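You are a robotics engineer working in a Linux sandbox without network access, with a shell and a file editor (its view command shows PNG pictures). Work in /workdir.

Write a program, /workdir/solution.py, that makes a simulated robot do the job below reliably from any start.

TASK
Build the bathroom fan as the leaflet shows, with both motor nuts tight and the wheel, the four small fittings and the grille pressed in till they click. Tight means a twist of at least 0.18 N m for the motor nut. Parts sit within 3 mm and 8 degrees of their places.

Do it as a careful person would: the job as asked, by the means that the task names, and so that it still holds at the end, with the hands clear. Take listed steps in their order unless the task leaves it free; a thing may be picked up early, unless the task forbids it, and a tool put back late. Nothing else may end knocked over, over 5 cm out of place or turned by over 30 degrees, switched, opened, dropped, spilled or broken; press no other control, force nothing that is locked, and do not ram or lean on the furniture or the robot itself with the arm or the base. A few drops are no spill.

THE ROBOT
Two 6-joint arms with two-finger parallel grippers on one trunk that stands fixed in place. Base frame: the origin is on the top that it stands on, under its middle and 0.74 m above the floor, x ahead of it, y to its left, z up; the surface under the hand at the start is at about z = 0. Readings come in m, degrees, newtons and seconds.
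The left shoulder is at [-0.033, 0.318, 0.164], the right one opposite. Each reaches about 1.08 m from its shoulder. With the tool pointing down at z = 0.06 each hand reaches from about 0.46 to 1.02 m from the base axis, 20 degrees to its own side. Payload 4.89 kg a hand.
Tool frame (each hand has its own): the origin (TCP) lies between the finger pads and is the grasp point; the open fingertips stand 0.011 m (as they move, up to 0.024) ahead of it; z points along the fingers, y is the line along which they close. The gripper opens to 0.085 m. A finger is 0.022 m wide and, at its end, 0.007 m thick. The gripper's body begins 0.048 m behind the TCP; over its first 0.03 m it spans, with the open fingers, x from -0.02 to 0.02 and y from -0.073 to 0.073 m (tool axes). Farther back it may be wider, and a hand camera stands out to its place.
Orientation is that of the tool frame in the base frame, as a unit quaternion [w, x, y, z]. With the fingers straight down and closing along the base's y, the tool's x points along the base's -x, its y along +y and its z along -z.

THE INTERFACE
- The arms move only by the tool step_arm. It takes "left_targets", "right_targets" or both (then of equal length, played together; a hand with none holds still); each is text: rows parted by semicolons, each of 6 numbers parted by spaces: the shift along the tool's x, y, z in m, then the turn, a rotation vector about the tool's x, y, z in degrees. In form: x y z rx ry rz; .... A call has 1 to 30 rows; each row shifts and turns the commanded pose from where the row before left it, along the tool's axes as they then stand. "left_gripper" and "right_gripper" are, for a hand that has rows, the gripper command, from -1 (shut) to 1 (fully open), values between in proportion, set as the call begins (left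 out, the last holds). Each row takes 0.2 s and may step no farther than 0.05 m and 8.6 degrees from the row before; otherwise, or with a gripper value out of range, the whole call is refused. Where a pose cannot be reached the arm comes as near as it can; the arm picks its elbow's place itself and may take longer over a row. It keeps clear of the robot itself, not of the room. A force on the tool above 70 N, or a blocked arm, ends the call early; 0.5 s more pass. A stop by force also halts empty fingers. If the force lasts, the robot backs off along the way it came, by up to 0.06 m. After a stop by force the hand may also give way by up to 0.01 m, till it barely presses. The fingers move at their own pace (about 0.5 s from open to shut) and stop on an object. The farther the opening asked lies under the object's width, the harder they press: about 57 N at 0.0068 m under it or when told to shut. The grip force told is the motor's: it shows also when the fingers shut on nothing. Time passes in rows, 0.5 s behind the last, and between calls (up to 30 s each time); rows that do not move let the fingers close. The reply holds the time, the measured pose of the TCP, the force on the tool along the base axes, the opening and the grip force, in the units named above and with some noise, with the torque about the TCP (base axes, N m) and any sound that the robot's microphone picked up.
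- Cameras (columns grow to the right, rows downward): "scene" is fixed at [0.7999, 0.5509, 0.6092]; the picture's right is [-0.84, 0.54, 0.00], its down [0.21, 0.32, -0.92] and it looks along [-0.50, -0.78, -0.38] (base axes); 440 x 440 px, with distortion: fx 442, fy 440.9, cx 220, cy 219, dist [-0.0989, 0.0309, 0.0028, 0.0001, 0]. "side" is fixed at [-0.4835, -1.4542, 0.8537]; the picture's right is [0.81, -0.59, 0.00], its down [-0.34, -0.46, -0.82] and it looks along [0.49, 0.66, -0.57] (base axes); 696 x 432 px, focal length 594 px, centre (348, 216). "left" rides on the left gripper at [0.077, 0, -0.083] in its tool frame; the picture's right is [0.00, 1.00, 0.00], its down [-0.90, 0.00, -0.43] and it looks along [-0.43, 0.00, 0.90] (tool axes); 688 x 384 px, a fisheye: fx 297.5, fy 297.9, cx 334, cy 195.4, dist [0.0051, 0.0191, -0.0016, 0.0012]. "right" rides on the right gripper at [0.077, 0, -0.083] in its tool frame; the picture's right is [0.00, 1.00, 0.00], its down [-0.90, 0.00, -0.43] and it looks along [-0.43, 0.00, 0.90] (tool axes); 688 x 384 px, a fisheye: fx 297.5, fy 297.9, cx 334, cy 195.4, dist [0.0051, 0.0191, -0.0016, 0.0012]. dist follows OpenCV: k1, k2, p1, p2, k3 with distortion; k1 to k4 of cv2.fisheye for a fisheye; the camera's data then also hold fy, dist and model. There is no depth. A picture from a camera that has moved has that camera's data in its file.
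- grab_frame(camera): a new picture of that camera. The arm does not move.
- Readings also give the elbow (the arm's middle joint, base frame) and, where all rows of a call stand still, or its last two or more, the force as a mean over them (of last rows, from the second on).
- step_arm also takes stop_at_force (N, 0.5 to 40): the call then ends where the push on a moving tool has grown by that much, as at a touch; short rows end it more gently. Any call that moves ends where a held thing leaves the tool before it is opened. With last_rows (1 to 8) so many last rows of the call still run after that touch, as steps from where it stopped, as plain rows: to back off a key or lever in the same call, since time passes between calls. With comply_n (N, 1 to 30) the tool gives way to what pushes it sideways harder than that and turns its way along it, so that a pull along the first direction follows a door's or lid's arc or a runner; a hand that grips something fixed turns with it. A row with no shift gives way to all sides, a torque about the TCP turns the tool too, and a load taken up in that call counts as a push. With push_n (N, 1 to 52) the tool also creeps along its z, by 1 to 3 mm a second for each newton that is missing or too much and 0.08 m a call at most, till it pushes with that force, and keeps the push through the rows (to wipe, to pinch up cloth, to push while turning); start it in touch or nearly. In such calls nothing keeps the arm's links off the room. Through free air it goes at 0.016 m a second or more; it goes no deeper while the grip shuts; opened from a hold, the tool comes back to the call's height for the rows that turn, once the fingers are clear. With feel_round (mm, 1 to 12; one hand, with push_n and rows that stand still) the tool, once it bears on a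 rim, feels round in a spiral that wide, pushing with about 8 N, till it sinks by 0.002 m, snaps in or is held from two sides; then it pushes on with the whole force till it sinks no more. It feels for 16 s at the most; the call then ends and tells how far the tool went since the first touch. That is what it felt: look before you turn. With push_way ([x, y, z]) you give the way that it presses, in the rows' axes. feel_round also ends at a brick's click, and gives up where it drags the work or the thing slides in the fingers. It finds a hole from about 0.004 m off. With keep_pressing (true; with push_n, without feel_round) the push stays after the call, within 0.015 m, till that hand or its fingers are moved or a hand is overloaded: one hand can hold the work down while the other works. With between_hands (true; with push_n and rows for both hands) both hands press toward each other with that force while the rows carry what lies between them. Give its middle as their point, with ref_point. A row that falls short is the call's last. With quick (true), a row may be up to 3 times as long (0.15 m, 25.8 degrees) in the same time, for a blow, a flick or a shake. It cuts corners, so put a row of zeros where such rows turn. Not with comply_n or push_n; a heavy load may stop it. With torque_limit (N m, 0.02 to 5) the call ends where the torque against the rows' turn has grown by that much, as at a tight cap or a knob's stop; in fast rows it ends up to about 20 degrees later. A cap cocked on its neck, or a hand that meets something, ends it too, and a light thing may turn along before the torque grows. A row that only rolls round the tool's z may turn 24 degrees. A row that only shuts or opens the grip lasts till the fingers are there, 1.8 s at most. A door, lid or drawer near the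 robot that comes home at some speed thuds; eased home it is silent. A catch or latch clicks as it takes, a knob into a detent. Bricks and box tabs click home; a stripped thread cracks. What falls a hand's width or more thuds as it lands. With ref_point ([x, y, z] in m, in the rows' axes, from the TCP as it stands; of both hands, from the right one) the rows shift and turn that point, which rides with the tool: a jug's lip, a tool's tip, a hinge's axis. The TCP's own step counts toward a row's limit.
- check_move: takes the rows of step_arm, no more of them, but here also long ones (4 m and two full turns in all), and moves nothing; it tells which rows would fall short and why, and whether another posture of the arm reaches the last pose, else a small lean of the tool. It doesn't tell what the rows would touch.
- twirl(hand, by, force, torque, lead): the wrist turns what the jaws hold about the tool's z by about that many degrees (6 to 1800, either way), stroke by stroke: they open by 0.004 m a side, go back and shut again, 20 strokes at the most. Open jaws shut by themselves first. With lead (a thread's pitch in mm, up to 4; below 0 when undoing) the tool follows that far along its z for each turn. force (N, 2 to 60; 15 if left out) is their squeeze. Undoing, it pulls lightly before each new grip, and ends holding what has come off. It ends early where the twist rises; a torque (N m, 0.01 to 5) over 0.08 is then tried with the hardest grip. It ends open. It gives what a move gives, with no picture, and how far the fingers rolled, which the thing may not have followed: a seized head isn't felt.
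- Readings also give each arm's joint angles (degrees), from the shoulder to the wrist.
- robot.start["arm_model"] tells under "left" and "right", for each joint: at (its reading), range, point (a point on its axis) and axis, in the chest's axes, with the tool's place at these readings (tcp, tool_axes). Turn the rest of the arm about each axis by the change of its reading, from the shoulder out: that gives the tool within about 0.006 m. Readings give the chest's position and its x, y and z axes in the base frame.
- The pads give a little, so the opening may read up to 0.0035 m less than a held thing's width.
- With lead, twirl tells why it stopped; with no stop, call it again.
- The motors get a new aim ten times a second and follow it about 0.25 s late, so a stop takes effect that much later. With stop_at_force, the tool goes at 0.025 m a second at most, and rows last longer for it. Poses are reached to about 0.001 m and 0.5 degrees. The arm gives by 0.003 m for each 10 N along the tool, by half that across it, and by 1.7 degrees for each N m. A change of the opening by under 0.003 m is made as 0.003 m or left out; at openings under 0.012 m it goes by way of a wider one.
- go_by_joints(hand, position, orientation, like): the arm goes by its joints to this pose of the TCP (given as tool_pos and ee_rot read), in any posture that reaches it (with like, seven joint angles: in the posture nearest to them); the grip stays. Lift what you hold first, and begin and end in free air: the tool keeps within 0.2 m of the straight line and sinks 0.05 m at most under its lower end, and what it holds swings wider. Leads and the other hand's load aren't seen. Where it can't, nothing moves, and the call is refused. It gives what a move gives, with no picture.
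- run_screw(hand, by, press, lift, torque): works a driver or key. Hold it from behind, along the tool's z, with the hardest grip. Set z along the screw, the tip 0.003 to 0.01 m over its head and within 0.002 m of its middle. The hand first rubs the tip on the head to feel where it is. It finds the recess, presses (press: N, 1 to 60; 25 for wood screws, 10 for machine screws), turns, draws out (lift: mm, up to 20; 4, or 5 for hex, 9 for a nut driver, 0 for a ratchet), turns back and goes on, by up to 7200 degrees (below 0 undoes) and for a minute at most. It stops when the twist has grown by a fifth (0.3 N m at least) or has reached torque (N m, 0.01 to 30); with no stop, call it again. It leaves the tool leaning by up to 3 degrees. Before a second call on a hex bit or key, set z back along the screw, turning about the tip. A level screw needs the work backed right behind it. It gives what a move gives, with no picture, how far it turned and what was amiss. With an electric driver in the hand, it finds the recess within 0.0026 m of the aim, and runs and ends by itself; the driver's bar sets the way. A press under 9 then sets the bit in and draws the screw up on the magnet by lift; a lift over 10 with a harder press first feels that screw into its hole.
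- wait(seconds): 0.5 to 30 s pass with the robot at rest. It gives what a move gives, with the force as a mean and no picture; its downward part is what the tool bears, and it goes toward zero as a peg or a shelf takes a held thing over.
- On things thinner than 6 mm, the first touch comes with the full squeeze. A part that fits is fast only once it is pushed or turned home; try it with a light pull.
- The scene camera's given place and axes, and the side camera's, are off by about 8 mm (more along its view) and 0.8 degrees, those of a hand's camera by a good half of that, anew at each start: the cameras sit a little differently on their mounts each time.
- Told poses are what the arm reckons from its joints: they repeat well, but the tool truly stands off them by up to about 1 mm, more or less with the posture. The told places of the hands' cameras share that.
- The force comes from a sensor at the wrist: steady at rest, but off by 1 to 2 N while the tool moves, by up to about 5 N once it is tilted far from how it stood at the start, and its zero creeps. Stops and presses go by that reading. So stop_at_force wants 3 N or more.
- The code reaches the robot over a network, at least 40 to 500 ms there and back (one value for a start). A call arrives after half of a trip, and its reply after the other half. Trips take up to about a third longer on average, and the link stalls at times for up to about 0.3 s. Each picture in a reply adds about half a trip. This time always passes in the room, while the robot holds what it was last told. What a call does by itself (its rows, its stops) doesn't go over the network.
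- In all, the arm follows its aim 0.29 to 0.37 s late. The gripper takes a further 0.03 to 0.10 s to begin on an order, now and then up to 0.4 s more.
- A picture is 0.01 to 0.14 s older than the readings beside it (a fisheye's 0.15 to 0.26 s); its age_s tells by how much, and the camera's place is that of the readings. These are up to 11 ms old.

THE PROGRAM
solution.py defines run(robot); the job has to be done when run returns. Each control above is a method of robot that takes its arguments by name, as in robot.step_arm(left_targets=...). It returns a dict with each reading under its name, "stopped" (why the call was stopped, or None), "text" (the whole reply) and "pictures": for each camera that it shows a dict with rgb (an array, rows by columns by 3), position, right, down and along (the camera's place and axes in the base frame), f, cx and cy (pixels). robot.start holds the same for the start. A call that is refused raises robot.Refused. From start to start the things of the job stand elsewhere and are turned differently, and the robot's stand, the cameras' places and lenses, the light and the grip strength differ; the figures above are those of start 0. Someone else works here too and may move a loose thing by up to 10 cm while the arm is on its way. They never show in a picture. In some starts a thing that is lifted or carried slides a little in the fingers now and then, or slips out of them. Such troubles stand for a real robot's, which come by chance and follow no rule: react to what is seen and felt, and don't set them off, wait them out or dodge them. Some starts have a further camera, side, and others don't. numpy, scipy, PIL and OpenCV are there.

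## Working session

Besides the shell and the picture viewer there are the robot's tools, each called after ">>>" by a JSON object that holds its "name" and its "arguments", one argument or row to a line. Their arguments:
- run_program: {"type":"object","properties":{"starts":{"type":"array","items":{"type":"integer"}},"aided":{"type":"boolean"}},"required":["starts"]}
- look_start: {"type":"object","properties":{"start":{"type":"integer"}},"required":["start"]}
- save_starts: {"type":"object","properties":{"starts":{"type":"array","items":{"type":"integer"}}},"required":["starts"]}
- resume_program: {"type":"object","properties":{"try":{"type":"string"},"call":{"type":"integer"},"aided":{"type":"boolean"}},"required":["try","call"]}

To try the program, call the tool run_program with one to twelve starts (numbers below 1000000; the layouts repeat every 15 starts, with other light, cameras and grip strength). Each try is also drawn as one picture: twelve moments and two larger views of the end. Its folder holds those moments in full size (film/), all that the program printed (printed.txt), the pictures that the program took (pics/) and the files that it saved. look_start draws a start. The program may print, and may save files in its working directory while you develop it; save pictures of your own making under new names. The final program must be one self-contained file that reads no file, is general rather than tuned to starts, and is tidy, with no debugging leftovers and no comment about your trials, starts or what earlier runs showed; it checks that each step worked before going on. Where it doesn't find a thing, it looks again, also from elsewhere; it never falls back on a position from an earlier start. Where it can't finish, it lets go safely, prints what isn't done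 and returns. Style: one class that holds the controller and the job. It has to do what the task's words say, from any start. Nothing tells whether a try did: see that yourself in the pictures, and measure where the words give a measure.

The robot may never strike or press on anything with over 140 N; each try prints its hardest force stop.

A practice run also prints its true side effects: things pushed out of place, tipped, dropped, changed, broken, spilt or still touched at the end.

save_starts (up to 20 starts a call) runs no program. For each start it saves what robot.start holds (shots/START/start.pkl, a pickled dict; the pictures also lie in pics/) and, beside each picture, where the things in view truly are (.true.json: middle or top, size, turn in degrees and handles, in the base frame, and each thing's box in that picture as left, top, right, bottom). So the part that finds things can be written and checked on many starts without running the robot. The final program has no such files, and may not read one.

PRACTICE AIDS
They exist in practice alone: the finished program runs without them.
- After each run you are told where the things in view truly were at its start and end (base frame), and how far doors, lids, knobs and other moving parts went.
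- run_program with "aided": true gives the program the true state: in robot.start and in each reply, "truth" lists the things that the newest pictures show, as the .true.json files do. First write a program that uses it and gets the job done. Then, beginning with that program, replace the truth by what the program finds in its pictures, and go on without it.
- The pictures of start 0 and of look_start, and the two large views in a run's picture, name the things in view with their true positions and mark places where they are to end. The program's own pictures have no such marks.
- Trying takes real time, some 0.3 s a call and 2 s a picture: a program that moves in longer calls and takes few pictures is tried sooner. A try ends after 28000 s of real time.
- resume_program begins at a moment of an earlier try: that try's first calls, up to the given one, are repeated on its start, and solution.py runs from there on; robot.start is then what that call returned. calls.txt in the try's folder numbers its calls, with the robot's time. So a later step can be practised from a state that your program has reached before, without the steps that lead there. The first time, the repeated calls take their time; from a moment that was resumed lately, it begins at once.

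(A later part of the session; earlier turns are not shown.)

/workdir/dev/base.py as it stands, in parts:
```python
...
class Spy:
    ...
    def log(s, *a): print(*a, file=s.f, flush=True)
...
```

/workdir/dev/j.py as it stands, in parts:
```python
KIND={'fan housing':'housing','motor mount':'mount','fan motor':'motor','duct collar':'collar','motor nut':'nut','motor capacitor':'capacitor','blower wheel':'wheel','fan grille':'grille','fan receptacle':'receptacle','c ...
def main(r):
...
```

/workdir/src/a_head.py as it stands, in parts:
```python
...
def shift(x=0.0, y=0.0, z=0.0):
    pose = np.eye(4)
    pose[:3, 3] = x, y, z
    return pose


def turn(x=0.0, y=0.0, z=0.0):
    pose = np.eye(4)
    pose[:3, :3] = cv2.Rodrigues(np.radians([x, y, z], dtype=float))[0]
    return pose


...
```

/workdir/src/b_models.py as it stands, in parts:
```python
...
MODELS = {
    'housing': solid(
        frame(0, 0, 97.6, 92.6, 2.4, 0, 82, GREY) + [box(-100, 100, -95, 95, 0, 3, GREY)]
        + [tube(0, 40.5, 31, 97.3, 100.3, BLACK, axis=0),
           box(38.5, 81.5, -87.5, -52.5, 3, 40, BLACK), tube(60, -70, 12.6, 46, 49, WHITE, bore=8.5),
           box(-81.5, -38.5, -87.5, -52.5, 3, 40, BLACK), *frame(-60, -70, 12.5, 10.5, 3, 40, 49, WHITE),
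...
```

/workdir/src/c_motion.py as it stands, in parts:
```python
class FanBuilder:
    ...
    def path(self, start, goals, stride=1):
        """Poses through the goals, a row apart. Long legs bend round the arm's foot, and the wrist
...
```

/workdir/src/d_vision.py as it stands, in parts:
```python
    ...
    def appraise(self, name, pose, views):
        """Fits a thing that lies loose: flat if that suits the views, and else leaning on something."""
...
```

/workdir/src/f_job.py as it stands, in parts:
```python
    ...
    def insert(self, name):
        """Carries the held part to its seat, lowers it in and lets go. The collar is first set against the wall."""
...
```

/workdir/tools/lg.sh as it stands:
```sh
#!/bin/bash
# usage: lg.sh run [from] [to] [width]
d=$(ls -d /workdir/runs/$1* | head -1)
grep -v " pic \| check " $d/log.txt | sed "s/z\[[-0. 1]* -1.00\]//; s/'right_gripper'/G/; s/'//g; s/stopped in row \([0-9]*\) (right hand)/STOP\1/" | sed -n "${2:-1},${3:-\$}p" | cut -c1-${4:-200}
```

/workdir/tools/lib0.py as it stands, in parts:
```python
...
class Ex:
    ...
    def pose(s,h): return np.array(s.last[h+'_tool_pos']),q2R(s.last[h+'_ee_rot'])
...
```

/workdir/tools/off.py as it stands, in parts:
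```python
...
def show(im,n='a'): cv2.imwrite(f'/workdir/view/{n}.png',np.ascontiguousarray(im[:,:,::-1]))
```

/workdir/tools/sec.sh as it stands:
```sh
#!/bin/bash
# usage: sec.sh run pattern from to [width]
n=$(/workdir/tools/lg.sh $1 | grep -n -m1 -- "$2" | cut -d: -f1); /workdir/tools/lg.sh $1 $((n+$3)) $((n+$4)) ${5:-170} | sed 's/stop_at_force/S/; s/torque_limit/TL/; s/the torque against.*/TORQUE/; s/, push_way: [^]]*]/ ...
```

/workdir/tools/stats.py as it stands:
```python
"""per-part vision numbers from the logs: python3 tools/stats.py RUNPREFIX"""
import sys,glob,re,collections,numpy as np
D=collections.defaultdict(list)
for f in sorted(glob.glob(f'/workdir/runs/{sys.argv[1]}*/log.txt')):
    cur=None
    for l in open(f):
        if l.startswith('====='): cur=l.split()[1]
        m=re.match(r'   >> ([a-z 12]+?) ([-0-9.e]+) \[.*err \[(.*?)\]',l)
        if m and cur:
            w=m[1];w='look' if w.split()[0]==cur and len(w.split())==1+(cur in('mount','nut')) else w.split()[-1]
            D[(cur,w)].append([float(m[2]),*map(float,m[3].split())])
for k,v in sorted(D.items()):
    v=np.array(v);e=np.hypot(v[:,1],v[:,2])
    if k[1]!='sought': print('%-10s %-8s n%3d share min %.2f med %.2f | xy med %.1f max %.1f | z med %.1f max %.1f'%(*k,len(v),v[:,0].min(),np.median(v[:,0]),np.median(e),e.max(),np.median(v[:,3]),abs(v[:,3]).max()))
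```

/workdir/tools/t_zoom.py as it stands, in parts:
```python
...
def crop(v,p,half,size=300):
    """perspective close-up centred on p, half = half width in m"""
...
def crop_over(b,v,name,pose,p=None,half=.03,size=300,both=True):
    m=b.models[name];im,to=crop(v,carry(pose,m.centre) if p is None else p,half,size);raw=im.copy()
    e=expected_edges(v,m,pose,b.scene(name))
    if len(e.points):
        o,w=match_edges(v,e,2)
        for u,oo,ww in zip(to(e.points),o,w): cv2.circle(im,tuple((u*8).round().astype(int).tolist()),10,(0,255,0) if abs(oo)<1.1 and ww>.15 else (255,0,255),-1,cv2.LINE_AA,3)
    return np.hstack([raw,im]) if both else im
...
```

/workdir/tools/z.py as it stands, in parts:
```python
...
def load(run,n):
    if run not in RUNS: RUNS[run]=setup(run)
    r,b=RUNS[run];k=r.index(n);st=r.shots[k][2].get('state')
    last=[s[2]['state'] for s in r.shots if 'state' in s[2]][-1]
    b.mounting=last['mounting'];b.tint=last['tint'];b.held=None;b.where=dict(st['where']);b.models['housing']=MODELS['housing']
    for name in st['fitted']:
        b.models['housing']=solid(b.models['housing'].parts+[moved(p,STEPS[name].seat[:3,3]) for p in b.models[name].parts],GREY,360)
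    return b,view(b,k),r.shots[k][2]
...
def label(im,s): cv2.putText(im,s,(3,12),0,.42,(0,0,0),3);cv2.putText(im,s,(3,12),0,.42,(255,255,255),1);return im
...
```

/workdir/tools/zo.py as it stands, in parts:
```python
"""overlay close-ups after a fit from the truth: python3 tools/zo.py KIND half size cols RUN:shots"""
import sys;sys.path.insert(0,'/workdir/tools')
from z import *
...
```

View /workdir/runs/022_start12/film.png

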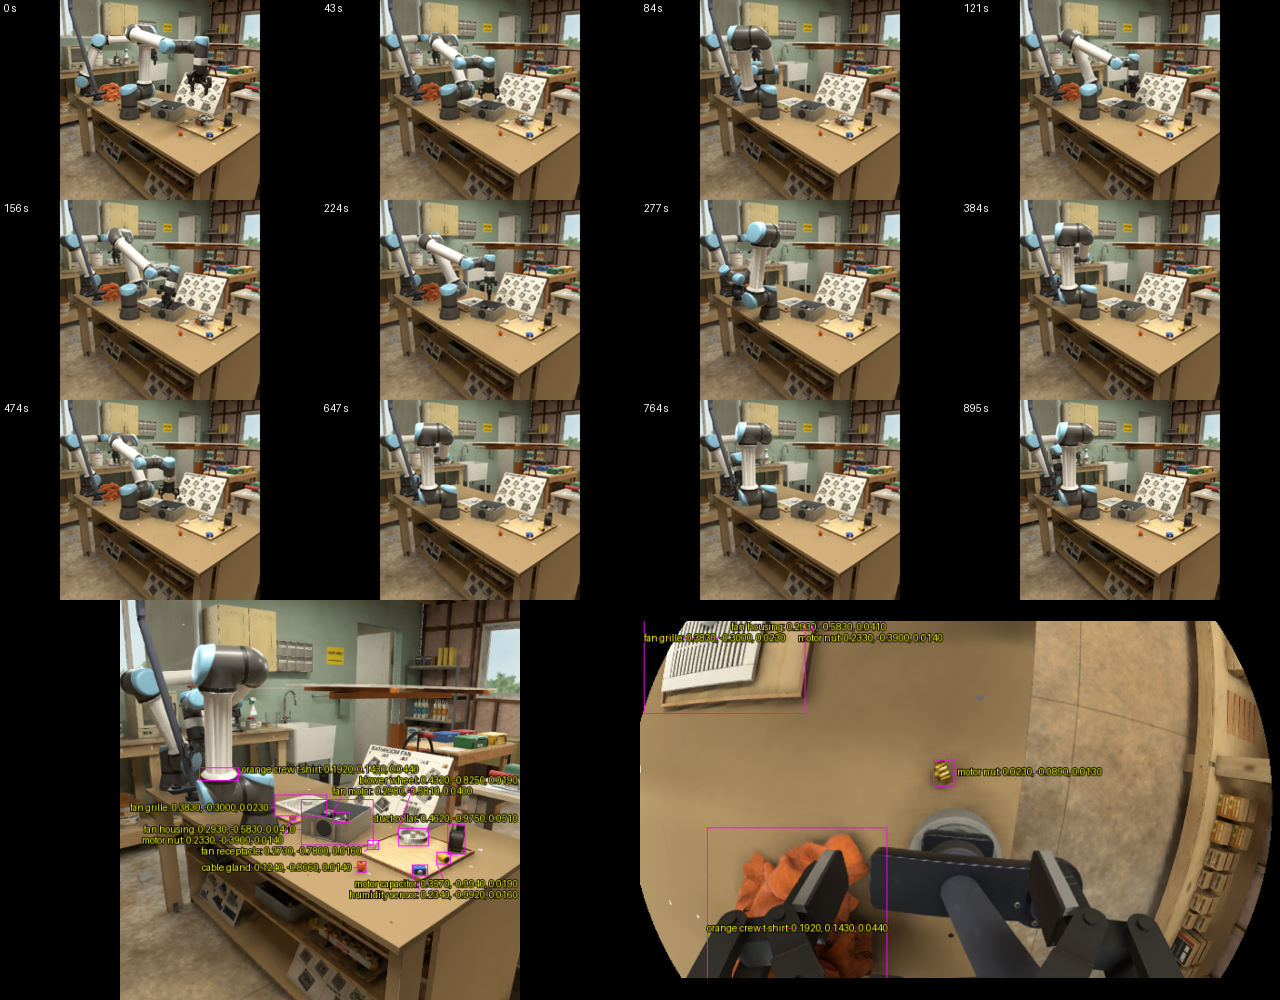

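```bash
cd /workdir && sed -n '/^212 /,/^226 /p' runs/022_start5/log.txt | cut -c1-60,130-520; cat tools/zo.py; cat > /tmp/n3.py <<'EOF'
import sys;sys.path.insert(0,'/workdir/tools')
from z import *
ims=[]
for run,ns in (('022_start12',('111','115','120','135','149')),):
    for n in ns:
        b,v,rep=load(run,n);t=min([t for t in rep['truth'] if t['name']=='motor nut'],key=lambda t:norm(np.subtract(t['centre'],v.pose[:3,3])));c=np.array(t['centre']);m=MODELS['nut']
        b.where.pop('nut 1',0);col=[crop(v,c,.025,240)[0]]
        for R in (turn(),turn(180)):
            f=b.appraise('nut 1',shift(*c)@R@shift(*-m.centre),[v]);col.append(label(crop_over(b,v,'nut 1',f.pose,c,.025,240,False),'sh%.2f m%.2f n%d'%(f.share,f.merit,f.count)))
        ims.append(np.vstack(col))
show(np.hstack(ims))
EOF
grep " pic " runs/022_start12/log.txt | sed -n '18,34p' | tr '\n' ' '; python3 /tmp/n3.py
```

```text
212 t376 R x14 {'right_gripper': -0.111} [52.4 -257.7 66.1] 
213 pic right 
   >> nut 2 0.6529 [63.6 -301.1 7.6] tilt 0 yaw 180.0 | err 
214 check right hand would fall short: row 3, 4 (row 3: the other posture of the arm reache
215 check every row is in reach
216 check right hand would fall short: row 4 (row 4: the armear posture reaches the last po
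217 check every row is in reach
218 t386 R x1 {'right_gripper': -0.111} [52.3 -257.8 66.3] y
219 t386 R x1  [52.7 -256.6 66.0] yaw -255.6 z[0.16 -0.62 -0
220 t387 R x1  [52.3 -257.8 65.3] yaw -255.2 z[0.16 -0.62 -0
221 t390 R x2 {'stop_at_force': 6} [60.6 -288.4 27.1] yaw -2
222 t391 R x1 {'right_gripper': -0.581} [60.5 -288.4 27.1] y
223 pic right 
   >> load 0.919 [63.4 -301.1 6.5] tilt 0 yaw 179.8 slid [-0
224 t393 R x1 {'stop_at_force': 12} [59.1 -283.5 33.1] yaw -
225 t394 R x4  [36.2 -198.0 140.4] yaw -255.2 z[0.16 -0.62 -pproached as far as the arm can: row 4 (row 4: the arm would meet the robot's body; short by 0.012 m and 0.0 degrees)
   >> nut 2 TROUBLE the hand did not get through 0 
226 t395 R x1 {'stop_at_force': 15} [36.2 -197.9 140.4] yaw  hand out of reach, approached as far as the arm can: row 1 (row 1: the arm would meet the robot's body; short by 0.012 m and 0.0 degrees)
"""overlay close-ups after a fit from the truth: python3 tools/zo.py KIND half size cols RUN:shots"""
import sys;sys.path.insert(0,'/workdir/tools')
from z import *
def truepose(t,kind):
    m=MODELS[kind];return shift(*t['centre'])@turn(z=t['yaw'])@shift(*-m.centre)
if __name__=='__main__':
    kind,half,size,cols=sys.argv[1],float(sys.argv[2])/1000,int(sys.argv[3]),int(sys.argv[4]);ims=[]
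    name=kind if kind in STEPS or kind=='housing' else kind+' 1'
    for a in sys.argv[5:]:
        run,_,ns=a.partition(':');c=near(run,kind,.5)
        for n in ns.split(','):
            raw=n.endswith('r');n=n.rstrip('r')
            n,d,t=min([x for x in c if x[0]==n],key=lambda x:x[1]);b,v,rep=load(run,n)
            if name in rep['state']['fitted']: b.models['housing']=MODELS['housing']
            P0=truepose(t,kind);b.where={k:p for k,p in b.where.items() if kind_of(k)!=kind}
            P,s=(lambda f:(f.pose,f.share))(b.fit(name,P0,[v],(2,2,.5,0,0,1)))
            print(n,'share %.2f'%s,f3(P[:3,3]-P0[:3,3]))
            im=crop_over(b,v,name,P,None,half,size,True)
            ims+=[label(im[:,:size].copy(),n)]*raw+[label(im[:,size:].copy(),n)]
    show(sheet(ims,cols))
85 pic right  91 pic right  96 pic right  98 pic right  111 pic right  115 pic right  120 pic right  135 pic right  149 pic right  157 pic right  213 pic right  216 pic right  272 pic right  275 pic right  323 pic right  326 pic right  329 pic right  
```

View /workdir/view/a.png

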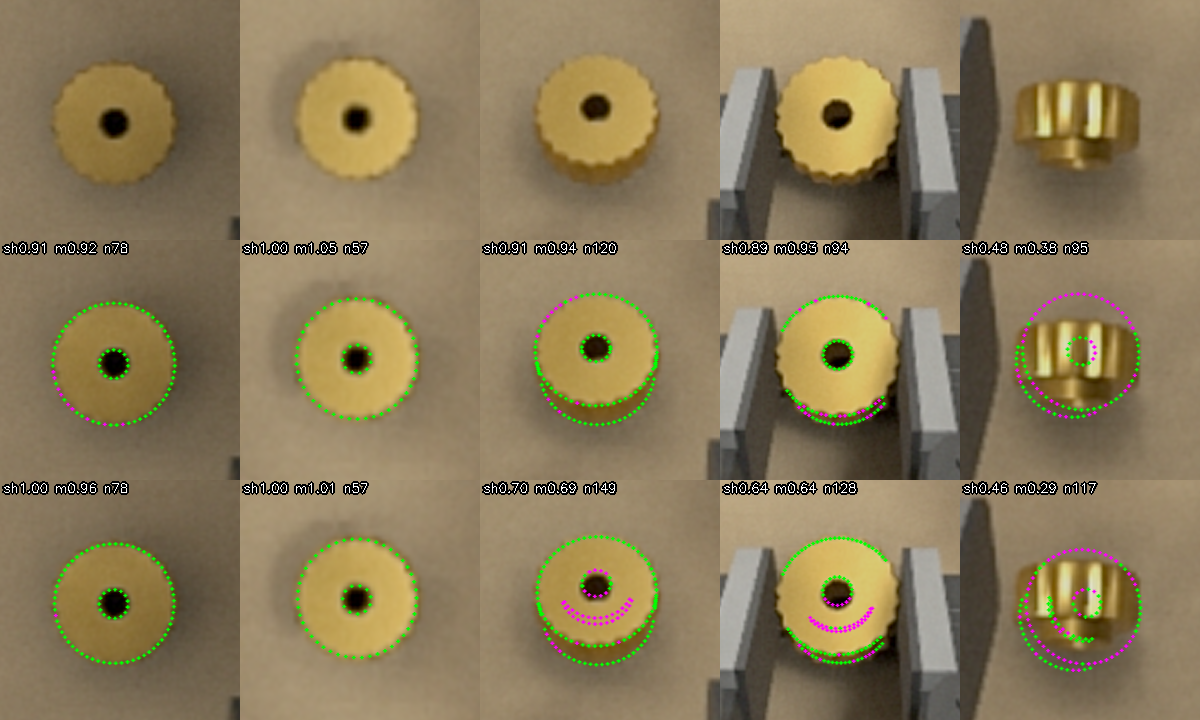

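```bash
cd /workdir && tools/sec.sh 022_start1/ "nut 1 TROUBLE" -9 1 200; echo; tools/sec.sh 022_start1/ "nut 2 TROUBLE" -8 1 200; echo; tools/sec.sh 022_start14 "nut 2 TROUBLE" -8 1 200; echo;  tools/sec.sh 022_start4 "motor TROUBLE" -6 1 200; echo; tools/sec.sh 022_start3 "grille TROUBLE" -7 3 260;  grep -n "force" runs/022_start13/log.txt | grep -v stop_at | cut -c1-300 | head
```

```text
195 t410 x6 {G: -0.111} [432.4 -483.9 81.4] yaw -6.0  F [0.0 -0.3 0.0] Tz 0.04 g 38.0/0 head pan, tilt: [-35.4, 51.8]
   >> nut 2 0.8143 [432.2 -483.5 7.6] tilt 0 yaw 180.0 | err [0.2 1.5 -0.4] tilt 0 yaw -90.0
199 t414 x1 {G: -0.111} [432.5 -483.9 81.4] yaw 0.1  F [0.0 -0.4 0.0] Tz 0.02 g 38.0/0 head pan, tilt: [-35.4, 51.8]
200 t417 x2 {S: 6} [432.5 -483.8 31.9] yaw 0.1  F [-0.3 -0.1 0.5] Tz 0.01 g 38.0/0 head pan, tilt: [-35.4, 51.8]
201 t419 x1 {G: -0.581} [432.4 -483.7 31.8] yaw 0.1  F [0.0 -0.1 0.4] Tz 0.02 g 26.0/58 head pan, tilt: [-35.4, 51.8]
   >> load 0.7656 [432.3 -483.0 7.8] tilt 0 yaw -179.9 slid [0.0 0.7 -0.0] | err [0.3 1.0 -0.2] tilt 1 yaw -90.0
203 t421 x1 {S: 12} [432.2 -483.7 39.8] yaw 0.1  F [0.2 -0.1 -0.6] Tz 0.00 g 26.0/57 head pan, tilt: [-35.4, 51.8]
204 t423 x3  [432.5 -484.0 153.1] yaw 0.1  F [-0.2 0.3 0.4] Tz 0.01 g 18.0/0 head pan, tilt: [-35.4, 51.8] STOP3: the held thing left the tool; the commanded pose is now the measured one
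   >> nut 2 TROUBLE it has left the fingers 0 
205 t424 x1 {S: 15} [432.6 -484.0 153.1] yaw 0.1  F [-0.1 -0.2 0.1] Tz 0.02 g 18.0/0 head pan, tilt: [-35.4, 51.8]

121 t258 x1 {G: 0.506} [323.3 -855.3 91.6] yaw -90.8  F [0.5 0.4 0.1] Tz 0.02 g 64.4/0
122 t262 x2 {S: 6} [323.0 -855.0 42.5] yaw -90.8  F [0.1 0.0 0.2] Tz 0.03 g 64.4/0
123 t264 x1 {G: 0.035} [323.0 -855.0 42.6] yaw -90.8  F [-0.1 0.0 0.5] Tz 0.03 g 51.9/51
   >> load 0.8262 [322.2 -854.6 37.4] tilt 0 yaw 88.7 slid [0.4 -0.8 0.4] | err [-1.8 0.4 -0.6] tilt 0 yaw -91.0
125 t266 x1 {S: 12} [322.6 -854.8 48.9] yaw -90.8  F [0.2 0.3 -4.7] Tz -0.01 g 51.9/50
126 t268 x3  [323.2 -855.2 160.1] yaw -90.8  F [0.1 -0.2 -0.4] Tz 0.01 g 43.5/0 STOP3: the held thing left the tool; the commanded pose is now the measured one
   >> motor TROUBLE it has left the fingers 0 
127 t269 x1 {S: 15} [323.1 -855.3 160.0] yaw -90.8  F [0.2 0.1 -0.4] Tz 0.01 g 43.5/0

512 t841 x1 {G: -0.388} [328.2 -602.6 141.8] yaw -66.7  F [-1.1 -0.9 -0.1] Tz 0.01 g 26.0/0
513 t843 x1 {S: 5} [328.5 -603.2 133.4] yaw -66.7  F [-0.2 -0.3 1.9] Tz 0.03 g 26.0/0 STOP1: TOUCH
   >> touch 0.001665 
514 t845 x5 {push_n: 25} [328.7 -603.4 133.1] yaw -66.7  F [-3.3 5.0 23.3] Tz 0.01 g 26.9/2
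515 t847 x5 {push_n: 40} [328.7 -602.5 131.9] yaw -66.7  F [-5.1 8.2 36.5] Tz -0.01 g 25.5/5 heard: snap
   >> pressed 0.0001653 
516 t848 x1  [328.8 -602.8 142.5] yaw -66.7  F [-0.2 -0.1 -0.1] Tz 0.02 g 23.5/0 STOP1: the held thing left the tool; the commanded pose is now the measured one
   >> grille TROUBLE the hand did not get through 0 
517 t849 x1 {S: 15} [328.7 -602.8 145.7] yaw -66.7  F [-0.5 -0.2 -0.3] Tz 0.01 g 26.9/0
519 t852 x9 {G: 1.0} [360.7 -605.3 148.0] yaw -4.0 z[-0.26 0.02 -0.97] F [-1.4 0.0 0.3] Tz 0.00 g 85.1/0
522 t856 x12 {G: 1.0} [331.7 -635.5 147.9] yaw -84.2 z[-0.03 0.26 -0.97] F [0.7 0.0 0.8] Tz 0.03 g 85.1/0
369:291 t584 R x5 {'push_n': 52, 'push_way': [0.0, 0.0, 1.0]} [308.5 -602.9 103.8] yaw -47.2 z[-0.00 0.01 -1.00] F [-0.2 1.1 6.6] Tz -0.02 g 8.0/0 heard: snap stopped in row 5 (right hand): the force on the tool passed its limit at 87 N (the readings are from after the stop); the commanded pose is ngrep: /workdir/runs/022_start1/calls.txt/log.txt: Not a directory
grep: /workdir/runs/022_start1/calls.txt/log.txt: Not a directory
sed: invalid option -- '9'
Usage: sed [OPTION]... {script-only-if-no-other-script} [input-file]...

  -n, --quiet, --silent
                 suppress automatic printing of pattern space
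      --debug
                 annotate program execution
  -e script, --expression=script
                 add the script to the commands to be executed
  -f script-file, --file=script-file
                 add the contents of script-file to the commands to be executed
  --follow-symlinks
                 follow symlinks when processing in place
  -i[SUFFIX], --in-place[=SUFFIX]
                 edit files in place (makes backup if SUFFIX supplied)
  -l N, --line-length=N
                 specify the desired line-wrap length for the 'l' command
  --posix
                 disable all GNU extensions.
  -E, -r, --regexp-extended
                 use extended regular expressions in the script
                 (for portability use POSIX -E).
  -s, --separate
                 consider files as separate rather than as a single,
                 continuous long stream.
      --sandbox
                 operate in sandbox mode (disable e/r/w commands).
  -u, --unbuffered
                 load minimal amounts of data from the input files and flush
                 the output buffers more often
  -z, --null-data
                 separate lines by NUL characters
      --help     display this help and exit
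      --version  output version information and exit

If no -e, --expression, -f, or --file option is given, then the first
non-option argument is taken as the sed script to interpret.  All
remaining arguments are names of input files; if no input files are
specified, then the standard input is read.

GNU sed home page: <https://www.gnu.org/software/sed/>.
General help using GNU software: <https://www.gnu.org/gethelp/>.
grep: /workdir/runs/022_start1/calls.txt/log.txt: Not a directory
sed: invalid option -- '8'
Usage: sed [OPTION]... {script-only-if-no-other-script} [input-file]...

  -n, --quiet, --silent
                 suppress automatic printing of pattern space
      --debug
                 annotate program execution
  -e script, --expression=script
                 add the script to the commands to be executed
  -f script-file, --file=script-file
                 add the contents of script-file to the commands to be executed
  --follow-symlinks
                 follow symlinks when processing in place
  -i[SUFFIX], --in-place[=SUFFIX]
                 edit files in place (makes backup if SUFFIX supplied)
  -l N, --line-length=N
                 specify the desired line-wrap length for the 'l' command
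  --posix
                 disable all GNU extensions.
  -E, -r, --regexp-extended
                 use extended regular expressions in the script
                 (for portability use POSIX -E).
  -s, --separate
                 consider files as separate rather than as a single,
                 continuous long stream.
      --sandbox
                 operate in sandbox mode (disable e/r/w commands).
  -u, --unbuffered
                 load minimal amounts of data from the input files and flush
                 the output buffers more often
  -z, --null-data
                 separate lines by NUL characters
      --help     display this help and exit
      --version  output version information and exit

If no -e, --expression, -f, or --file option is given, then the first
non-option argument is taken as the sed script to interpret.  All
remaining arguments are names of input files; if no input files are
specified, then the standard input is read.

GNU sed home page: <https://www.gnu.org/software/sed/>.
General help using GNU software: <https://www.gnu.org/gethelp/>.
grep: /workdir/runs/022_start1/calls.txt/log.txt: Not a directory
```

```bash
cd /workdir && cat > tools/lg.sh <<'EOF'
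#!/bin/bash
# usage: lg.sh run [from] [to] [width]
d=/workdir/runs/$1; [ -d $d ] || d=$(ls -d /workdir/runs/$1* | head -1)
grep -v " pic \| check " $d/log.txt | sed "s/z\[[-0. 1]* -1.00\]//; s/'right_gripper'/G/; s/'//g; s/stopped in row \([0-9]*\) (right hand)/STOP\1/; s/head pan, tilt: [^]]*]//; s/; the commanded pose is now the measured one//" | sed -n "${2:-1},${3:-\$}p" | cut -c1-${4:-200}
EOF
tools/sec.sh 022_start1 "nut 1 TROUBLE" -8 0 170; echo; tools/sec.sh 022_start1 "nut 2 TROUBLE" -7 0 170; echo; tools/sec.sh 022_start13 "passed its limit" -6 3 170; echo;  tools/lg.sh 022_start14 | grep -n ">>" | sed -n '/nut 2/,$p' | grep -v load | head -60 | cut -c1-130
```

```text
148 t246 x6 {G: -0.111} [251.5 -116.7 82.3] yaw 14.9  F [0.6 0.5 0.5] Tz 0.01 g 38.4/0
   >> nut 1 0.8631 [251.4 -116.1 7.6] tilt 0 yaw 180.0 | err [0.4 0.9 -0.4] tilt 0 yaw -165.0
152 t248 x1 {G: -0.111} [250.7 -116.1 81.2] yaw 14.9  F [0.6 0.6 0.8] Tz 0.01 g 38.4/0
153 t251 x2 {S: 6} [251.2 -116.4 32.2] yaw 14.9  F [0.7 -0.4 0.7] Tz 0.02 g 38.4/0
154 t252 x1 {G: -0.581} [251.2 -116.5 32.2] yaw 14.9  F [-0.2 0.1 0.6] Tz 0.01 g 26.0/41
   >> load 0.871 [251.1 -116.3 7.9] tilt 0 yaw 179.9 slid [0.0 0.2 0.2] | err [0.1 0.7 -0.1] tilt 0 yaw -165.0
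156 t254 x1 {S: 12} [251.1 -116.5 40.1] yaw 14.9  F [0.1 0.3 -0.5] Tz 0.01 g 26.0/41
157 t255 x3  [250.9 -116.8 154.0] yaw 14.9  F [-0.1 -0.5 -0.5] Tz 0.00 g 17.2/0 heard: thud STOP3: the held thing left the tool
   >> nut 1 TROUBLE it has left the fingers 0 

260 t435 x1 {G: -0.111} [257.9 -383.5 83.8] yaw 15.3 z[-0.33 -0.09 -0.94] F [-0.7 -0.8 2.1] Tz -0.04 g 38.1/0
261 t438 x2 {S: 6} [241.1 -388.5 36.5] yaw 15.3 z[-0.33 -0.09 -0.94] F [-0.9 -0.8 1.7] Tz -0.04 g 38.1/0
262 t438 x1  [241.8 -387.5 36.5] yaw 15.3 z[-0.33 -0.09 -0.94] F [-0.5 -1.0 1.4] Tz -0.05 g 38.1/0
263 t440 x1 {G: -0.581} [241.8 -387.5 36.6] yaw 15.3 z[-0.33 -0.09 -0.94] F [-0.9 -0.6 1.8] Tz -0.02 g 25.2/33
   >> load 0.8528 [235.0 -389.0 13.9] tilt 0 yaw -179.8 slid [0.1 0.3 -0.1] | err [1.0 0.0 -0.1] tilt 0 yaw -90.0
265 t442 x1 {S: 12} [244.6 -386.5 44.5] yaw 15.3 z[-0.33 -0.09 -0.94] F [-0.7 -0.7 -0.6] Tz -0.04 g 25.2/33
266 t444 x3  [282.3 -376.7 152.6] yaw 14.9 z[-0.33 -0.09 -0.94] F [-0.2 -0.7 0.7] Tz -0.06 g 17.7/0 STOP3: the held thing left the tool
   >> nut 2 TROUBLE it has left the fingers 0 

286 t575 x2  [308.9 -602.2 113.4] yaw -47.3  F [-0.2 0.5 -0.2] Tz 0.00 g 26.5/0
287 t576 x1 {G: -0.812} [308.9 -602.3 113.3] yaw -47.2  F [0.4 0.9 -0.5] Tz 0.00 g 8.5/0
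288 t578 x1 {S: 5} [308.8 -602.3 105.2] yaw -47.3  F [0.4 0.4 0.7] Tz 0.02 g 8.5/0 STOP1: TOUCH
   >> touch 0.001225 
289 t580 x5 {push_n: 25} [308.7 -602.5 104.9] yaw -47.3  F [-3.7 7.2 25.5] Tz 0.00 g 8.7/0
290 t582 x5 {push_n: 40} [308.6 -602.6 104.8] yaw -47.2  F [-6.1 9.9 38.9] Tz 0.00 g 8.7/1
291 t584 x5 {push_n: 52} [308.5 -602.9 103.8] yaw -47.2  F [-0.2 1.1 6.6] Tz -0.02 g 8.0/0 heard: snap STOP5: the force on the tool passed it
   >> pressed -0.0001749 
292 t586 x1  [308.3 -602.2 147.0] yaw -47.2  F [0.0 0.2 -0.4] Tz 0.00 g 8.0/0
===== gland cpu 91

19:   >> nut 2 0 [232.8 -389.0 13.5] tilt 0 yaw -180.0 | err [-0.2 1.0 -0.5] tilt 0 yaw -90.0
20:   >> wheel 0 [431.8 -824.9 19.0] tilt 0 yaw -180.0 | err [-0.2 0.1 0.0] tilt 0 yaw -90.0
21:   >> gland 0 [128.8 -984.1 14.0] tilt 0 yaw -180.0 | err [-1.2 0.9 0.0] tilt 0 yaw 30.0
22:   >> receptacle 0 [241.3 -804.6 21.0] tilt 0 yaw 90.5 | err [-0.7 0.4 0.0] tilt 0 yaw -90.0
23:   >> sensor 0 [262.6 -1002.5 16.0] tilt 90 yaw -12.3 | err [-1.4 -2.5 -0.0] tilt 90 yaw 168.0
24:   >> capacitor 0 [324.6 -981.9 24.5] tilt 0 yaw -180.0 | err [-0.4 0.1 -0.5] tilt 0 yaw -90.0
25:   >> collar 0 [431.8 -958.7 51.0] tilt 0 yaw -90.2 | err [-0.2 0.3 -0.0] tilt 0 yaw -90.0
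26:   >> grille 0 [372.4 -301.4 22.5] tilt 0 yaw 0.0 | err [0.4 0.6 -0.5] tilt 0 yaw 0.0
30:   >> mount 1 0.9555 [271.7 -140.7 6.0] tilt 0 yaw -180.0 | err [0.7 0.3 0.0] tilt 0 yaw 92.0
40:   >> housing 0.8102 [317.0 -597.6 41.0] tilt 0 yaw -39.7 | err [-0.0 1.4 0.0] tilt 0 yaw -40.0
43:   >> housing 0.7673 [317.1 -597.7 41.0] tilt 0 yaw -39.6 | err [0.1 1.3 0.0] tilt 0 yaw -40.0
45:   >> left -0.001446 
50:   >> touch -0.0001957 
52:   >> pressed -0.0002957 
56:   >> mount 2 0.9004 [134.3 -250.5 6.0] tilt 0 yaw -180.0 | err [0.3 0.5 0.0] tilt 0 yaw -34.0
66:   >> housing 0.8013 [317.3 -597.5 41.0] tilt 0 yaw -39.9 | err [0.3 1.5 0.0] tilt 0 yaw -40.0
69:   >> housing 0.7908 [317.1 -597.8 41.0] tilt 0 yaw -39.9 | err [0.1 1.2 0.0] tilt 0 yaw -40.0
72:   >> left 0.01955 
79:   >> touch 0.0001043 
81:   >> pressed 0.0001043 
85:   >> motor 0.9274 [325.1 -853.6 38.0] tilt 0 yaw 89.7 | err [0.1 1.4 -0.0] tilt 0 yaw -90.0
94:   >> housing 0.9796 [317.3 -597.6 41.0] tilt 0 yaw -39.9 | err [0.3 1.4 0.0] tilt 0 yaw -40.0
97:   >> housing 0.7659 [316.9 -597.6 41.0] tilt 0 yaw -39.8 | err [-0.1 1.4 0.0] tilt 0 yaw -40.0
99:   >> left -0.0001472 
104:   >> touch 0.0001653 
106:   >> pressed -0.0001347 
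110:   >> nut 1 0.7595 [186.6 -161.6 7.6] tilt 0 yaw 180.0 | err [-0.4 1.4 -0.4] tilt 0 yaw -77.0
120:   >> housing 0.8052 [317.0 -597.9 41.0] tilt 0 yaw -39.7 | err [0.0 0.1 0.0] tilt 0 yaw -40.0
123:   >> housing 0.7533 [317.1 -597.7 41.0] tilt 0 yaw -39.6 | err [0.1 0.3 0.0] tilt 0 yaw -40.0
127:   >> left 0.006182 
170:   >> touch 0.0004043 
172:   >> pressed 0.0004043 
176:   >> nut 2 0.9661 [233.3 -389.3 13.5] tilt 0 yaw -180.0 | err [0.3 0.7 -0.5] tilt 0 yaw -90.0
188:   >> nut 2 0.8143 [432.2 -483.5 7.6] tilt 0 yaw 180.0 | err [0.2 1.5 -0.4] tilt 0 yaw -90.0
195:   >> nut 2 TROUBLE it has left the fingers 0 
199:   >> nut 2 sought 1.004 [441.9 -449.1 7.6] tilt 0 yaw -180.0 | err [-0.1 0.9 -0.4] tilt 180 yaw 63.0
200:   >> nut 2 seated -0.1133 [362.6 -635.3 47.1] tilt 0 yaw -39.6 | err [97.6 -80.3 5.1] tilt 0 yaw -175.0
202:   >> nut 2 0.8107 [442.4 -447.9 7.6] tilt 180 yaw 90.0 | err [0.4 2.1 -0.4] tilt 180 yaw 63.0
205:   >> nut 2 0.812 [442.3 -448.1 7.6] tilt 180 yaw 90.0 | err [0.3 1.9 -0.4] tilt 180 yaw 63.0
207:   >> nut 2 0.7847 [442.4 -448.0 7.6] tilt 180 yaw 90.0 | err [0.4 2.0 -0.4] tilt 180 yaw 63.0
219:   >> nut 2 0.7357 [442.4 -482.4 7.6] tilt 0 yaw 180.0 | err [-0.6 2.6 -0.4] tilt 180 yaw 94.0
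222:   >> nut 2 0.7079 [443.3 -483.8 7.6] tilt 180 yaw 90.0 | err [0.3 1.2 -0.4] tilt 180 yaw 94.0
224:   >> nut 2 0.6923 [443.1 -483.8 7.6] tilt 180 yaw 90.0 | err [0.1 1.2 -0.4] tilt 180 yaw 94.0
236:   >> nut 2 0.7209 [444.6 -483.0 7.6] tilt 180 yaw 90.0 | err [-0.4 1.0 -0.4] tilt 180 yaw 97.0
239:   >> nut 2 0.7349 [444.8 -483.1 7.6] tilt 180 yaw 90.0 | err [-0.2 0.9 -0.4] tilt 180 yaw 97.0
241:   >> nut 2 0.774 [444.7 -483.2 7.6] tilt 180 yaw 90.0 | err [-0.3 0.8 -0.4] tilt 180 yaw 97.0
253:   >> nut 2 0.7047 [443.3 -483.9 7.6] tilt 180 yaw 90.0 | err [0.3 1.1 -0.4] tilt 180 yaw 66.0
256:   >> nut 2 0.7534 [443.4 -484.1 7.6] tilt 180 yaw 90.0 | err [0.4 0.9 -0.4] tilt 180 yaw 66.0
258:   >> nut 2 0.7874 [443.4 -484.2 7.6] tilt 180 yaw 90.0 | err [0.4 0.8 -0.4] tilt 180 yaw 66.0
270:   >> nut 2 0.7241 [444.1 -483.1 7.6] tilt 180 yaw 90.0 | err [0.1 0.9 -0.4] tilt 180 yaw 34.0
273:   >> nut 2 0.7651 [444.2 -483.3 7.6] tilt 180 yaw 90.0 | err [0.2 0.7 -0.4] tilt 180 yaw 34.0
275:   >> nut 2 0.738 [443.9 -483.3 7.6] tilt 180 yaw 90.0 | err [-0.1 0.7 -0.4] tilt 180 yaw 34.0
286:   >> nut 2 TROUBLE no grip on it suits its seat 0 
290:   >> nut 2 sought 0.972 [443.4 -484.9 7.6] tilt 0 yaw -180.0 | err [0.4 0.1 -0.4] tilt 180 yaw 2.0
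291:   >> nut 2 seated -0.1077 [362.7 -635.4 47.6] tilt 0 yaw -39.6 | err [97.7 -80.4 5.6] tilt 0 yaw -175.0
293:   >> nut 2 0.6843 [442.6 -483.5 7.6] tilt 0 yaw 180.0 | err [-0.4 1.5 -0.4] tilt 180 yaw 2.0
296:   >> nut 2 0.8924 [267.1 -551.4 57.0] tilt 0 yaw 180.0 | err [2.1 3.6 15.0] tilt 0 yaw -175.0
298:   >> nut 2 0.6421 [256.1 -550.2 57.0] tilt 0 yaw -180.0 | err [-8.9 4.8 15.0] tilt 0 yaw -175.0
301:   >> nut 2 0.452 
302:   >> nut 2 TROUBLE it is no longer there 0 
```

```bash
cd /workdir && cat tools/slides.py; python3 tools/slides.py 022 | tail -30; python3 tools/stats.py 022 | grep -v housing; for s in 1 4 14; do echo start $s; tools/lg.sh 022_start$s | grep "=====\|S: 12\|stop_at_force: 12\|left the tool" | awk '{if($1=="====="){printf "%s%s ",$2,($3=="cpu"?"":$3)} else if(/left the tool/){printf "X "} else printf ". "}'; echo; done
```

```text
"""true in-hand slides between consecutive pictures: python3 tools/slides.py RUNPREFIX..."""
import sys;sys.path.insert(0,'/workdir/tools')
from off import *
n=0
for pre in sys.argv[1:]:
  for f in sorted(glob.glob(f'/workdir/runs/{pre}*/shots.pkl')):
    last=None;S=pickle.load(open(f,'rb'))
    for k,p,rep in S:
        h=rep.get('state',{}).get('held')
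        if not h: last=None;continue
        w,x,y,z=rep['right_ee_rot'];T=shift(*rep['right_tool_pos']);T[:3,:3]=Rotation.from_quat([x,y,z,w]).as_matrix()
        c=[(carry(inv(T),t['centre']),t) for t in rep.get('truth',[]) if KIND.get(t['name'])==kind_of(h['name'])]
        if not c: continue
        c,t=min(c,key=lambda q:norm(q[0]));plan=carry(inv(h['grip']),MODELS[kind_of(h['name'])].centre)
        ref=plan if last is None else last;n+=last is None
        if norm(c-ref)>(.003 if last is None else .0018): print(f[14:26],k,h['name'],'first' if last is None else 'later',f3(c-ref),'tilt',t.get('tilt'),'g',rep['right_finger_gap'])
        last=c
print(n,'carries')
022_start1/s 117 motor later [0.1 -0.4 4.7] tilt 1 g 0.052
022_start12/ 98 motor later [-0.4 0.3 5.2] tilt 1 g 0.0521
022_start4/s 78 mount 1 later [-0.2 0.8 3.4] tilt 1 g 0.0197
022_start4/s 497 capacitor first [2.3 -0.4 3.2] tilt 90 g 0.0244
022_start5/s 102 motor later [0.9 -0.1 7.3] tilt 0 g 0.052
022_start9/s 144 nut 1 later [1.1 1.6 0.8] tilt 0 g 0.026
168 carries
capacitor  1        n  1 share min 0.00 med 0.00 | xy med 0.3 max 0.3 | z med 0.0 max 0.0
capacitor  2        n  1 share min 0.00 med 0.00 | xy med 0.6 max 0.6 | z med 0.0 max 0.0
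capacitor  collar   n  1 share min 0.00 med 0.00 | xy med 0.1 max 0.1 | z med 0.0 max 0.0
capacitor  grille   n  1 share min 0.00 med 0.00 | xy med 0.1 max 0.1 | z med -0.5 max 0.5
capacitor  load     n 31 share min 0.75 med 0.92 | xy med 1.1 max 3.6 | z med -0.4 max 1.5
capacitor  look     n 25 share min 0.00 med 0.83 | xy med 1.3 max 3.0 | z med -0.4 max 0.6
capacitor  seated   n  4 share min -0.12 med -0.12 | xy med 308.8 max 325.2 | z med 41.3 max 41.3
collar     load     n 24 share min 0.70 med 0.90 | xy med 0.9 max 1.6 | z med 0.1 max 1.2
collar     look     n  8 share min 0.79 med 0.89 | xy med 0.8 max 1.7 | z med 0.0 max 0.0
gland      load     n 24 share min 0.80 med 0.92 | xy med 1.0 max 1.8 | z med -0.3 max 1.3
gland      look     n  8 share min 0.75 med 0.80 | xy med 0.9 max 2.1 | z med 0.0 max 0.0
grille     load     n 24 share min 0.75 med 0.92 | xy med 1.1 max 2.0 | z med 0.2 max 0.8
grille     look     n  8 share min 0.93 med 0.97 | xy med 1.1 max 1.7 | z med -0.5 max 0.5
grille     seated   n  5 share min 0.88 med 0.94 | xy med 0.9 max 1.3 | z med 0.1 max 0.2
motor      load     n 37 share min 0.77 med 0.84 | xy med 1.0 max 1.9 | z med -0.3 max 1.0
motor      look     n 13 share min 0.83 med 0.87 | xy med 1.1 max 1.8 | z med 0.0 max 0.0
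motor      seated   n  1 share min 0.21 med 0.21 | xy med 273.8 max 273.8 | z med 3.9 max 3.9
mount      load     n 76 share min 0.61 med 0.90 | xy med 1.0 max 2.8 | z med -0.2 max 1.7
mount      look     n 29 share min 0.89 med 0.97 | xy med 0.9 max 1.7 | z med 0.0 max 0.0
nut        1        n 11 share min 0.00 med 0.00 | xy med 1.1 max 1.8 | z med 0.0 max 0.0
nut        2        n 11 share min 0.00 med 0.00 | xy med 1.1 max 589.5 | z med 0.0 max 0.0
nut        capacitor n 11 share min 0.00 med 0.00 | xy med 1.1 max 2.1 | z med -0.4 max 0.5
nut        collar   n 11 share min 0.00 med 0.00 | xy med 1.2 max 2.7 | z med 0.0 max 0.0
nut        gland    n 11 share min 0.00 med 0.00 | xy med 1.5 max 2.2 | z med 0.0 max 0.0
nut        grille   n 11 share min 0.00 med 0.00 | xy med 1.3 max 1.8 | z med -0.5 max 0.5
nut        load     n104 share min 0.60 med 0.83 | xy med 0.8 max 2.8 | z med -0.3 max 1.7
nut        look     n119 share min 0.00 med 0.77 | xy med 1.1 max 452.1 | z med -0.4 max 15.0
nut        receptacle n 11 share min 0.00 med 0.00 | xy med 1.1 max 2.2 | z med 0.0 max 0.0
nut        seated   n 30 share min -0.12 med -0.12 | xy med 123.9 max 211.1 | z med 2.7 max 30.7
nut        sensor   n 11 share min 0.00 med 0.00 | xy med 1.2 max 3.0 | z med 0.0 max 0.0
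nut        wheel    n 11 share min 0.00 med 0.00 | xy med 1.5 max 2.2 | z med 0.0 max 0.0
receptacle load     n 30 share min 0.64 med 0.97 | xy med 1.4 max 2.1 | z med 0.6 max 1.8
receptacle look     n 15 share min 0.65 med 0.92 | xy med 1.1 max 1.9 | z med 0.0 max 0.0
sensor     load     n 32 share min 0.63 med 0.96 | xy med 1.2 max 2.8 | z med 0.5 max 2.0
sensor     look     n 12 share min 0.92 med 0.98 | xy med 1.3 max 2.1 | z med 0.0 max 0.0
wheel      load     n 24 share min 0.78 med 0.84 | xy med 0.9 max 1.7 | z med 0.4 max 0.8
wheel      look     n  9 share min 0.84 med 0.87 | xy med 0.6 max 1.9 | z med 0.0 max 0.0
wheel      seated   n  1 share min 0.42 med 0.42 | xy med 225.8 max 225.8 | z med 50.9 max 50.9
start 1
mount1 . . mount2 . motor . nut1 . . X . nut2 . X 
start 4
mount1 . mount2 . motor . X . nut1 . . nut2 . . wheel . gland . receptacle . . sensor . capacitor . . collar . grille . X 
start 14
mount1 . mount2 . motor . nut1 . nut2 . . X . . . . . . . . . . . . . . . . . . X . wheel . gland . receptacle . sensor . . capacitor . collar . grille . X 
```

```bash
cd /workdir && tools/sec.sh 022_start7 "wheel TROUBLE" -5 0 170; echo;  tools/lg.sh 022_start6 | sed -n '/===== capacitor/,/===== collar/p' | grep -B4 "TROUBLE" | cut -c1-170; echo; tools/sec.sh 022_start4 "capacitor TROUBLE" -7 6 170; echo; tools/lg.sh 022_start1 | sed -n '/nut 2 TROUBLE/,$p' | grep ">> nut 2" | head -8 | cut -c1-150; grep -n "pic\|capacitor TR" runs/022_start6/log.txt | grep -B2 "capacitor TR" | head -4
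```

```text
283 t480 x7 {G: -0.294} [433.3 -824.9 90.6] yaw -44.4  F [-0.4 -0.1 0.1] Tz 0.02 g 29.9/0
   >> wheel 0.9425 [432.5 -824.5 19.0] tilt 0 yaw 180.0 | err [0.5 0.5 0.0] tilt 0 yaw -90.0
287 t482 x1 {G: -0.294} [433.9 -823.9 91.0] yaw -44.4  F [-0.6 0.2 0.0] Tz 0.03 g 29.9/0
288 t483 x1  [432.5 -824.2 92.0] yaw -44.9  F [-0.4 0.4 -0.7] Tz 0.01 g 29.9/0
289 t486 x2 {S: 6} [432.1 -824.0 51.2] yaw -44.9  F [-0.5 0.2 0.7] Tz 0.01 g 29.9/0 STOP2: TOUCH
   >> wheel TROUBLE the fingers met something on their way down 0 

416 t742 R x14 {G: -0.129} [312.6 -1007.1 82.4] yaw -167.9 z[0.75 0.16 -0.65] F [-0.9 -0.7 0.8] Tz 0.02 g 37.5/0
   >> capacitor 0.7942 [332.4 -1001.8 18.6] tilt 90 yaw -80.5 | err [-1.6 0.2 -0.4] tilt 90 yaw 99.0
420 t746 R x1 {G: -0.129} [312.4 -1005.5 82.7] yaw -170.4 z[0.75 0.13 -0.64] F [-0.7 -0.9 1.0] Tz 0.04 g 37.5/0
421 t749 R x2 {stop_at_force: 6} [312.3 -1005.9 35.4] yaw -170.3 z[0.75 0.13 -0.64] F [-0.3 0.0 1.6] Tz 0.03 g 37.5/0 STOP2: TOUCH
   >> capacitor TROUBLE the fingers met something on their way down 0 
--
431 t771 R x20 {G: -0.129} [314.9 -1005.1 82.8] yaw 9.9 z[0.63 0.11 -0.77] F [-0.6 -0.2 0.8] Tz -0.04 g 36.9/0
   >> capacitor 0.8209 [332.0 -1001.7 18.6] tilt 90 yaw -80.7 | err [-2.0 0.3 -0.4] tilt 90 yaw 99.0
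435 t774 R x1 {G: -0.129} [313.9 -1004.4 83.1] yaw 9.4 z[0.63 0.10 -0.77] F [-0.2 -0.1 0.6] Tz -0.03 g 36.9/0
436 t777 R x2 {stop_at_force: 6} [314.1 -1004.9 36.7] yaw 9.2 z[0.63 0.10 -0.77] F [-0.5 0.4 1.7] Tz -0.01 g 36.9/0 STOP2: TOUCH
   >> capacitor TROUBLE the fingers met something on their way down 0 
--
   >> capacitor 0.7846 [332.0 -1001.6 18.6] tilt 90 yaw -80.7 | err [-2.0 0.4 -0.4] tilt 90 yaw 99.0
450 t798 R x1 {G: -0.129} [312.6 -1003.7 81.5] yaw -170.9 z[0.76 0.12 -0.64] F [-1.2 -0.8 0.9] Tz 0.02 g 37.2/0
451 t799 R x1  [311.8 -1004.9 81.6] yaw -170.9 z[0.76 0.12 -0.64] F [-1.1 -0.8 0.8] Tz 0.03 g 37.2/0
452 t802 R x2 {stop_at_force: 6} [311.7 -1005.6 35.1] yaw -170.8 z[0.76 0.12 -0.64] F [-1.1 -0.1 1.7] Tz 0.04 g 37.2/0 STOP2: TOUCH
   >> capacitor TROUBLE the fingers met something on their way down 0 

471 t920 x2  [232.5 -635.7 144.7] yaw -103.4  F [0.1 0.1 0.0] Tz 0.02 g 16.8/0
===== capacitor cpu 180
474 t926 x18 {G: -0.129} [259.0 -982.2 81.6] yaw -11.1 z[0.63 -0.13 -0.77] F [0.4 1.0 1.8] Tz -0.10 g 36.8/0
   >> capacitor 0.5005 
477 t929 x2  [259.3 -982.1 147.1] yaw -11.2 z[0.63 -0.13 -0.77] F [0.4 0.5 0.5] Tz -0.06 g 36.8/0
478 t933 x12 {G: 1.0} [296.5 -953.9 147.9] yaw 58.7 z[-0.14 -0.22 -0.97] F [-0.6 -0.5 0.3] Tz 0.03 g 85.3/0
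   >> capacitor 0.5956 
   >> capacitor TROUBLE it is no longer there 0 
480 t937 x1 {S: 15} [296.6 -953.9 147.9] yaw 58.7 z[-0.14 -0.22 -0.97] F [-0.5 -0.6 0.2] Tz 0.02 g 85.3/0
482 t941 x12 {G: 1.0} [323.7 -972.9 146.7] yaw -36.4 z[-0.22 0.15 -0.96] F [-0.2 0.7 -0.2] Tz 0.05 g 85.3/0
485 t946 x12 {G: 1.0} [283.2 -982.6 146.8] yaw -116.0 z[0.11 0.24 -0.97] F [0.7 0.5 -0.2] Tz 0.07 g 85.3/0
   >> capacitor sought 0.9241 [278.7 -982.8 18.6] tilt 90 yaw -101.3 | err [-2.3 0.2 -0.4] tilt 90 yaw 80.0
   >> capacitor seated 0.2889 [348.4 -664.9 57.5] tilt 0 yaw 167.0 | err [67.4 318.1 38.5] tilt 90 yaw 80.0
489 t952 x14 {G: -0.129} [259.1 -978.7 81.6] yaw -191.3 z[0.75 -0.15 -0.65] F [0.8 0.4 1.0] Tz -0.07 g 36.8/0

   >> nut 2 TROUBLE it has left the fingers 0 
   >> nut 2 sought 0.6973 [340.9 -534.2 57.0] tilt 180 yaw 90.0 | err [-5.1 11.8 15.0] tilt 180 yaw 16.0
   >> nut 2 seated -0.09052 [364.1 -669.1 43.8] tilt 0 yaw -81.9 | err [18.1 -123.1 1.8] tilt 180 yaw 16.0
   >> nut 2 0.5523 
   >> nut 2 0.757 [271.6 -317.6 18.2] tilt 90 yaw 87.5 | err [0.6 -0.6 -0.8] tilt 90 yaw -95.0
   >> nut 2 TROUBLE there is no room to take it 0 
   >> nut 2 sought 0.6984 [269.7 -321.8 18.2] tilt 90 yaw -10.8 | err [-1.3 -4.8 -0.8] tilt 90 yaw -95.0
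   >> nut 2 seated -0.12 [363.8 -669.3 44.7] tilt 0 yaw -81.9 | err [17.8 -123.3 2.7] tilt 180 yaw 16.0
528:413 pic right 
533:417 pic right 
539:   >> capacitor TROUBLE the fingers met something on their way down 0 
--
```

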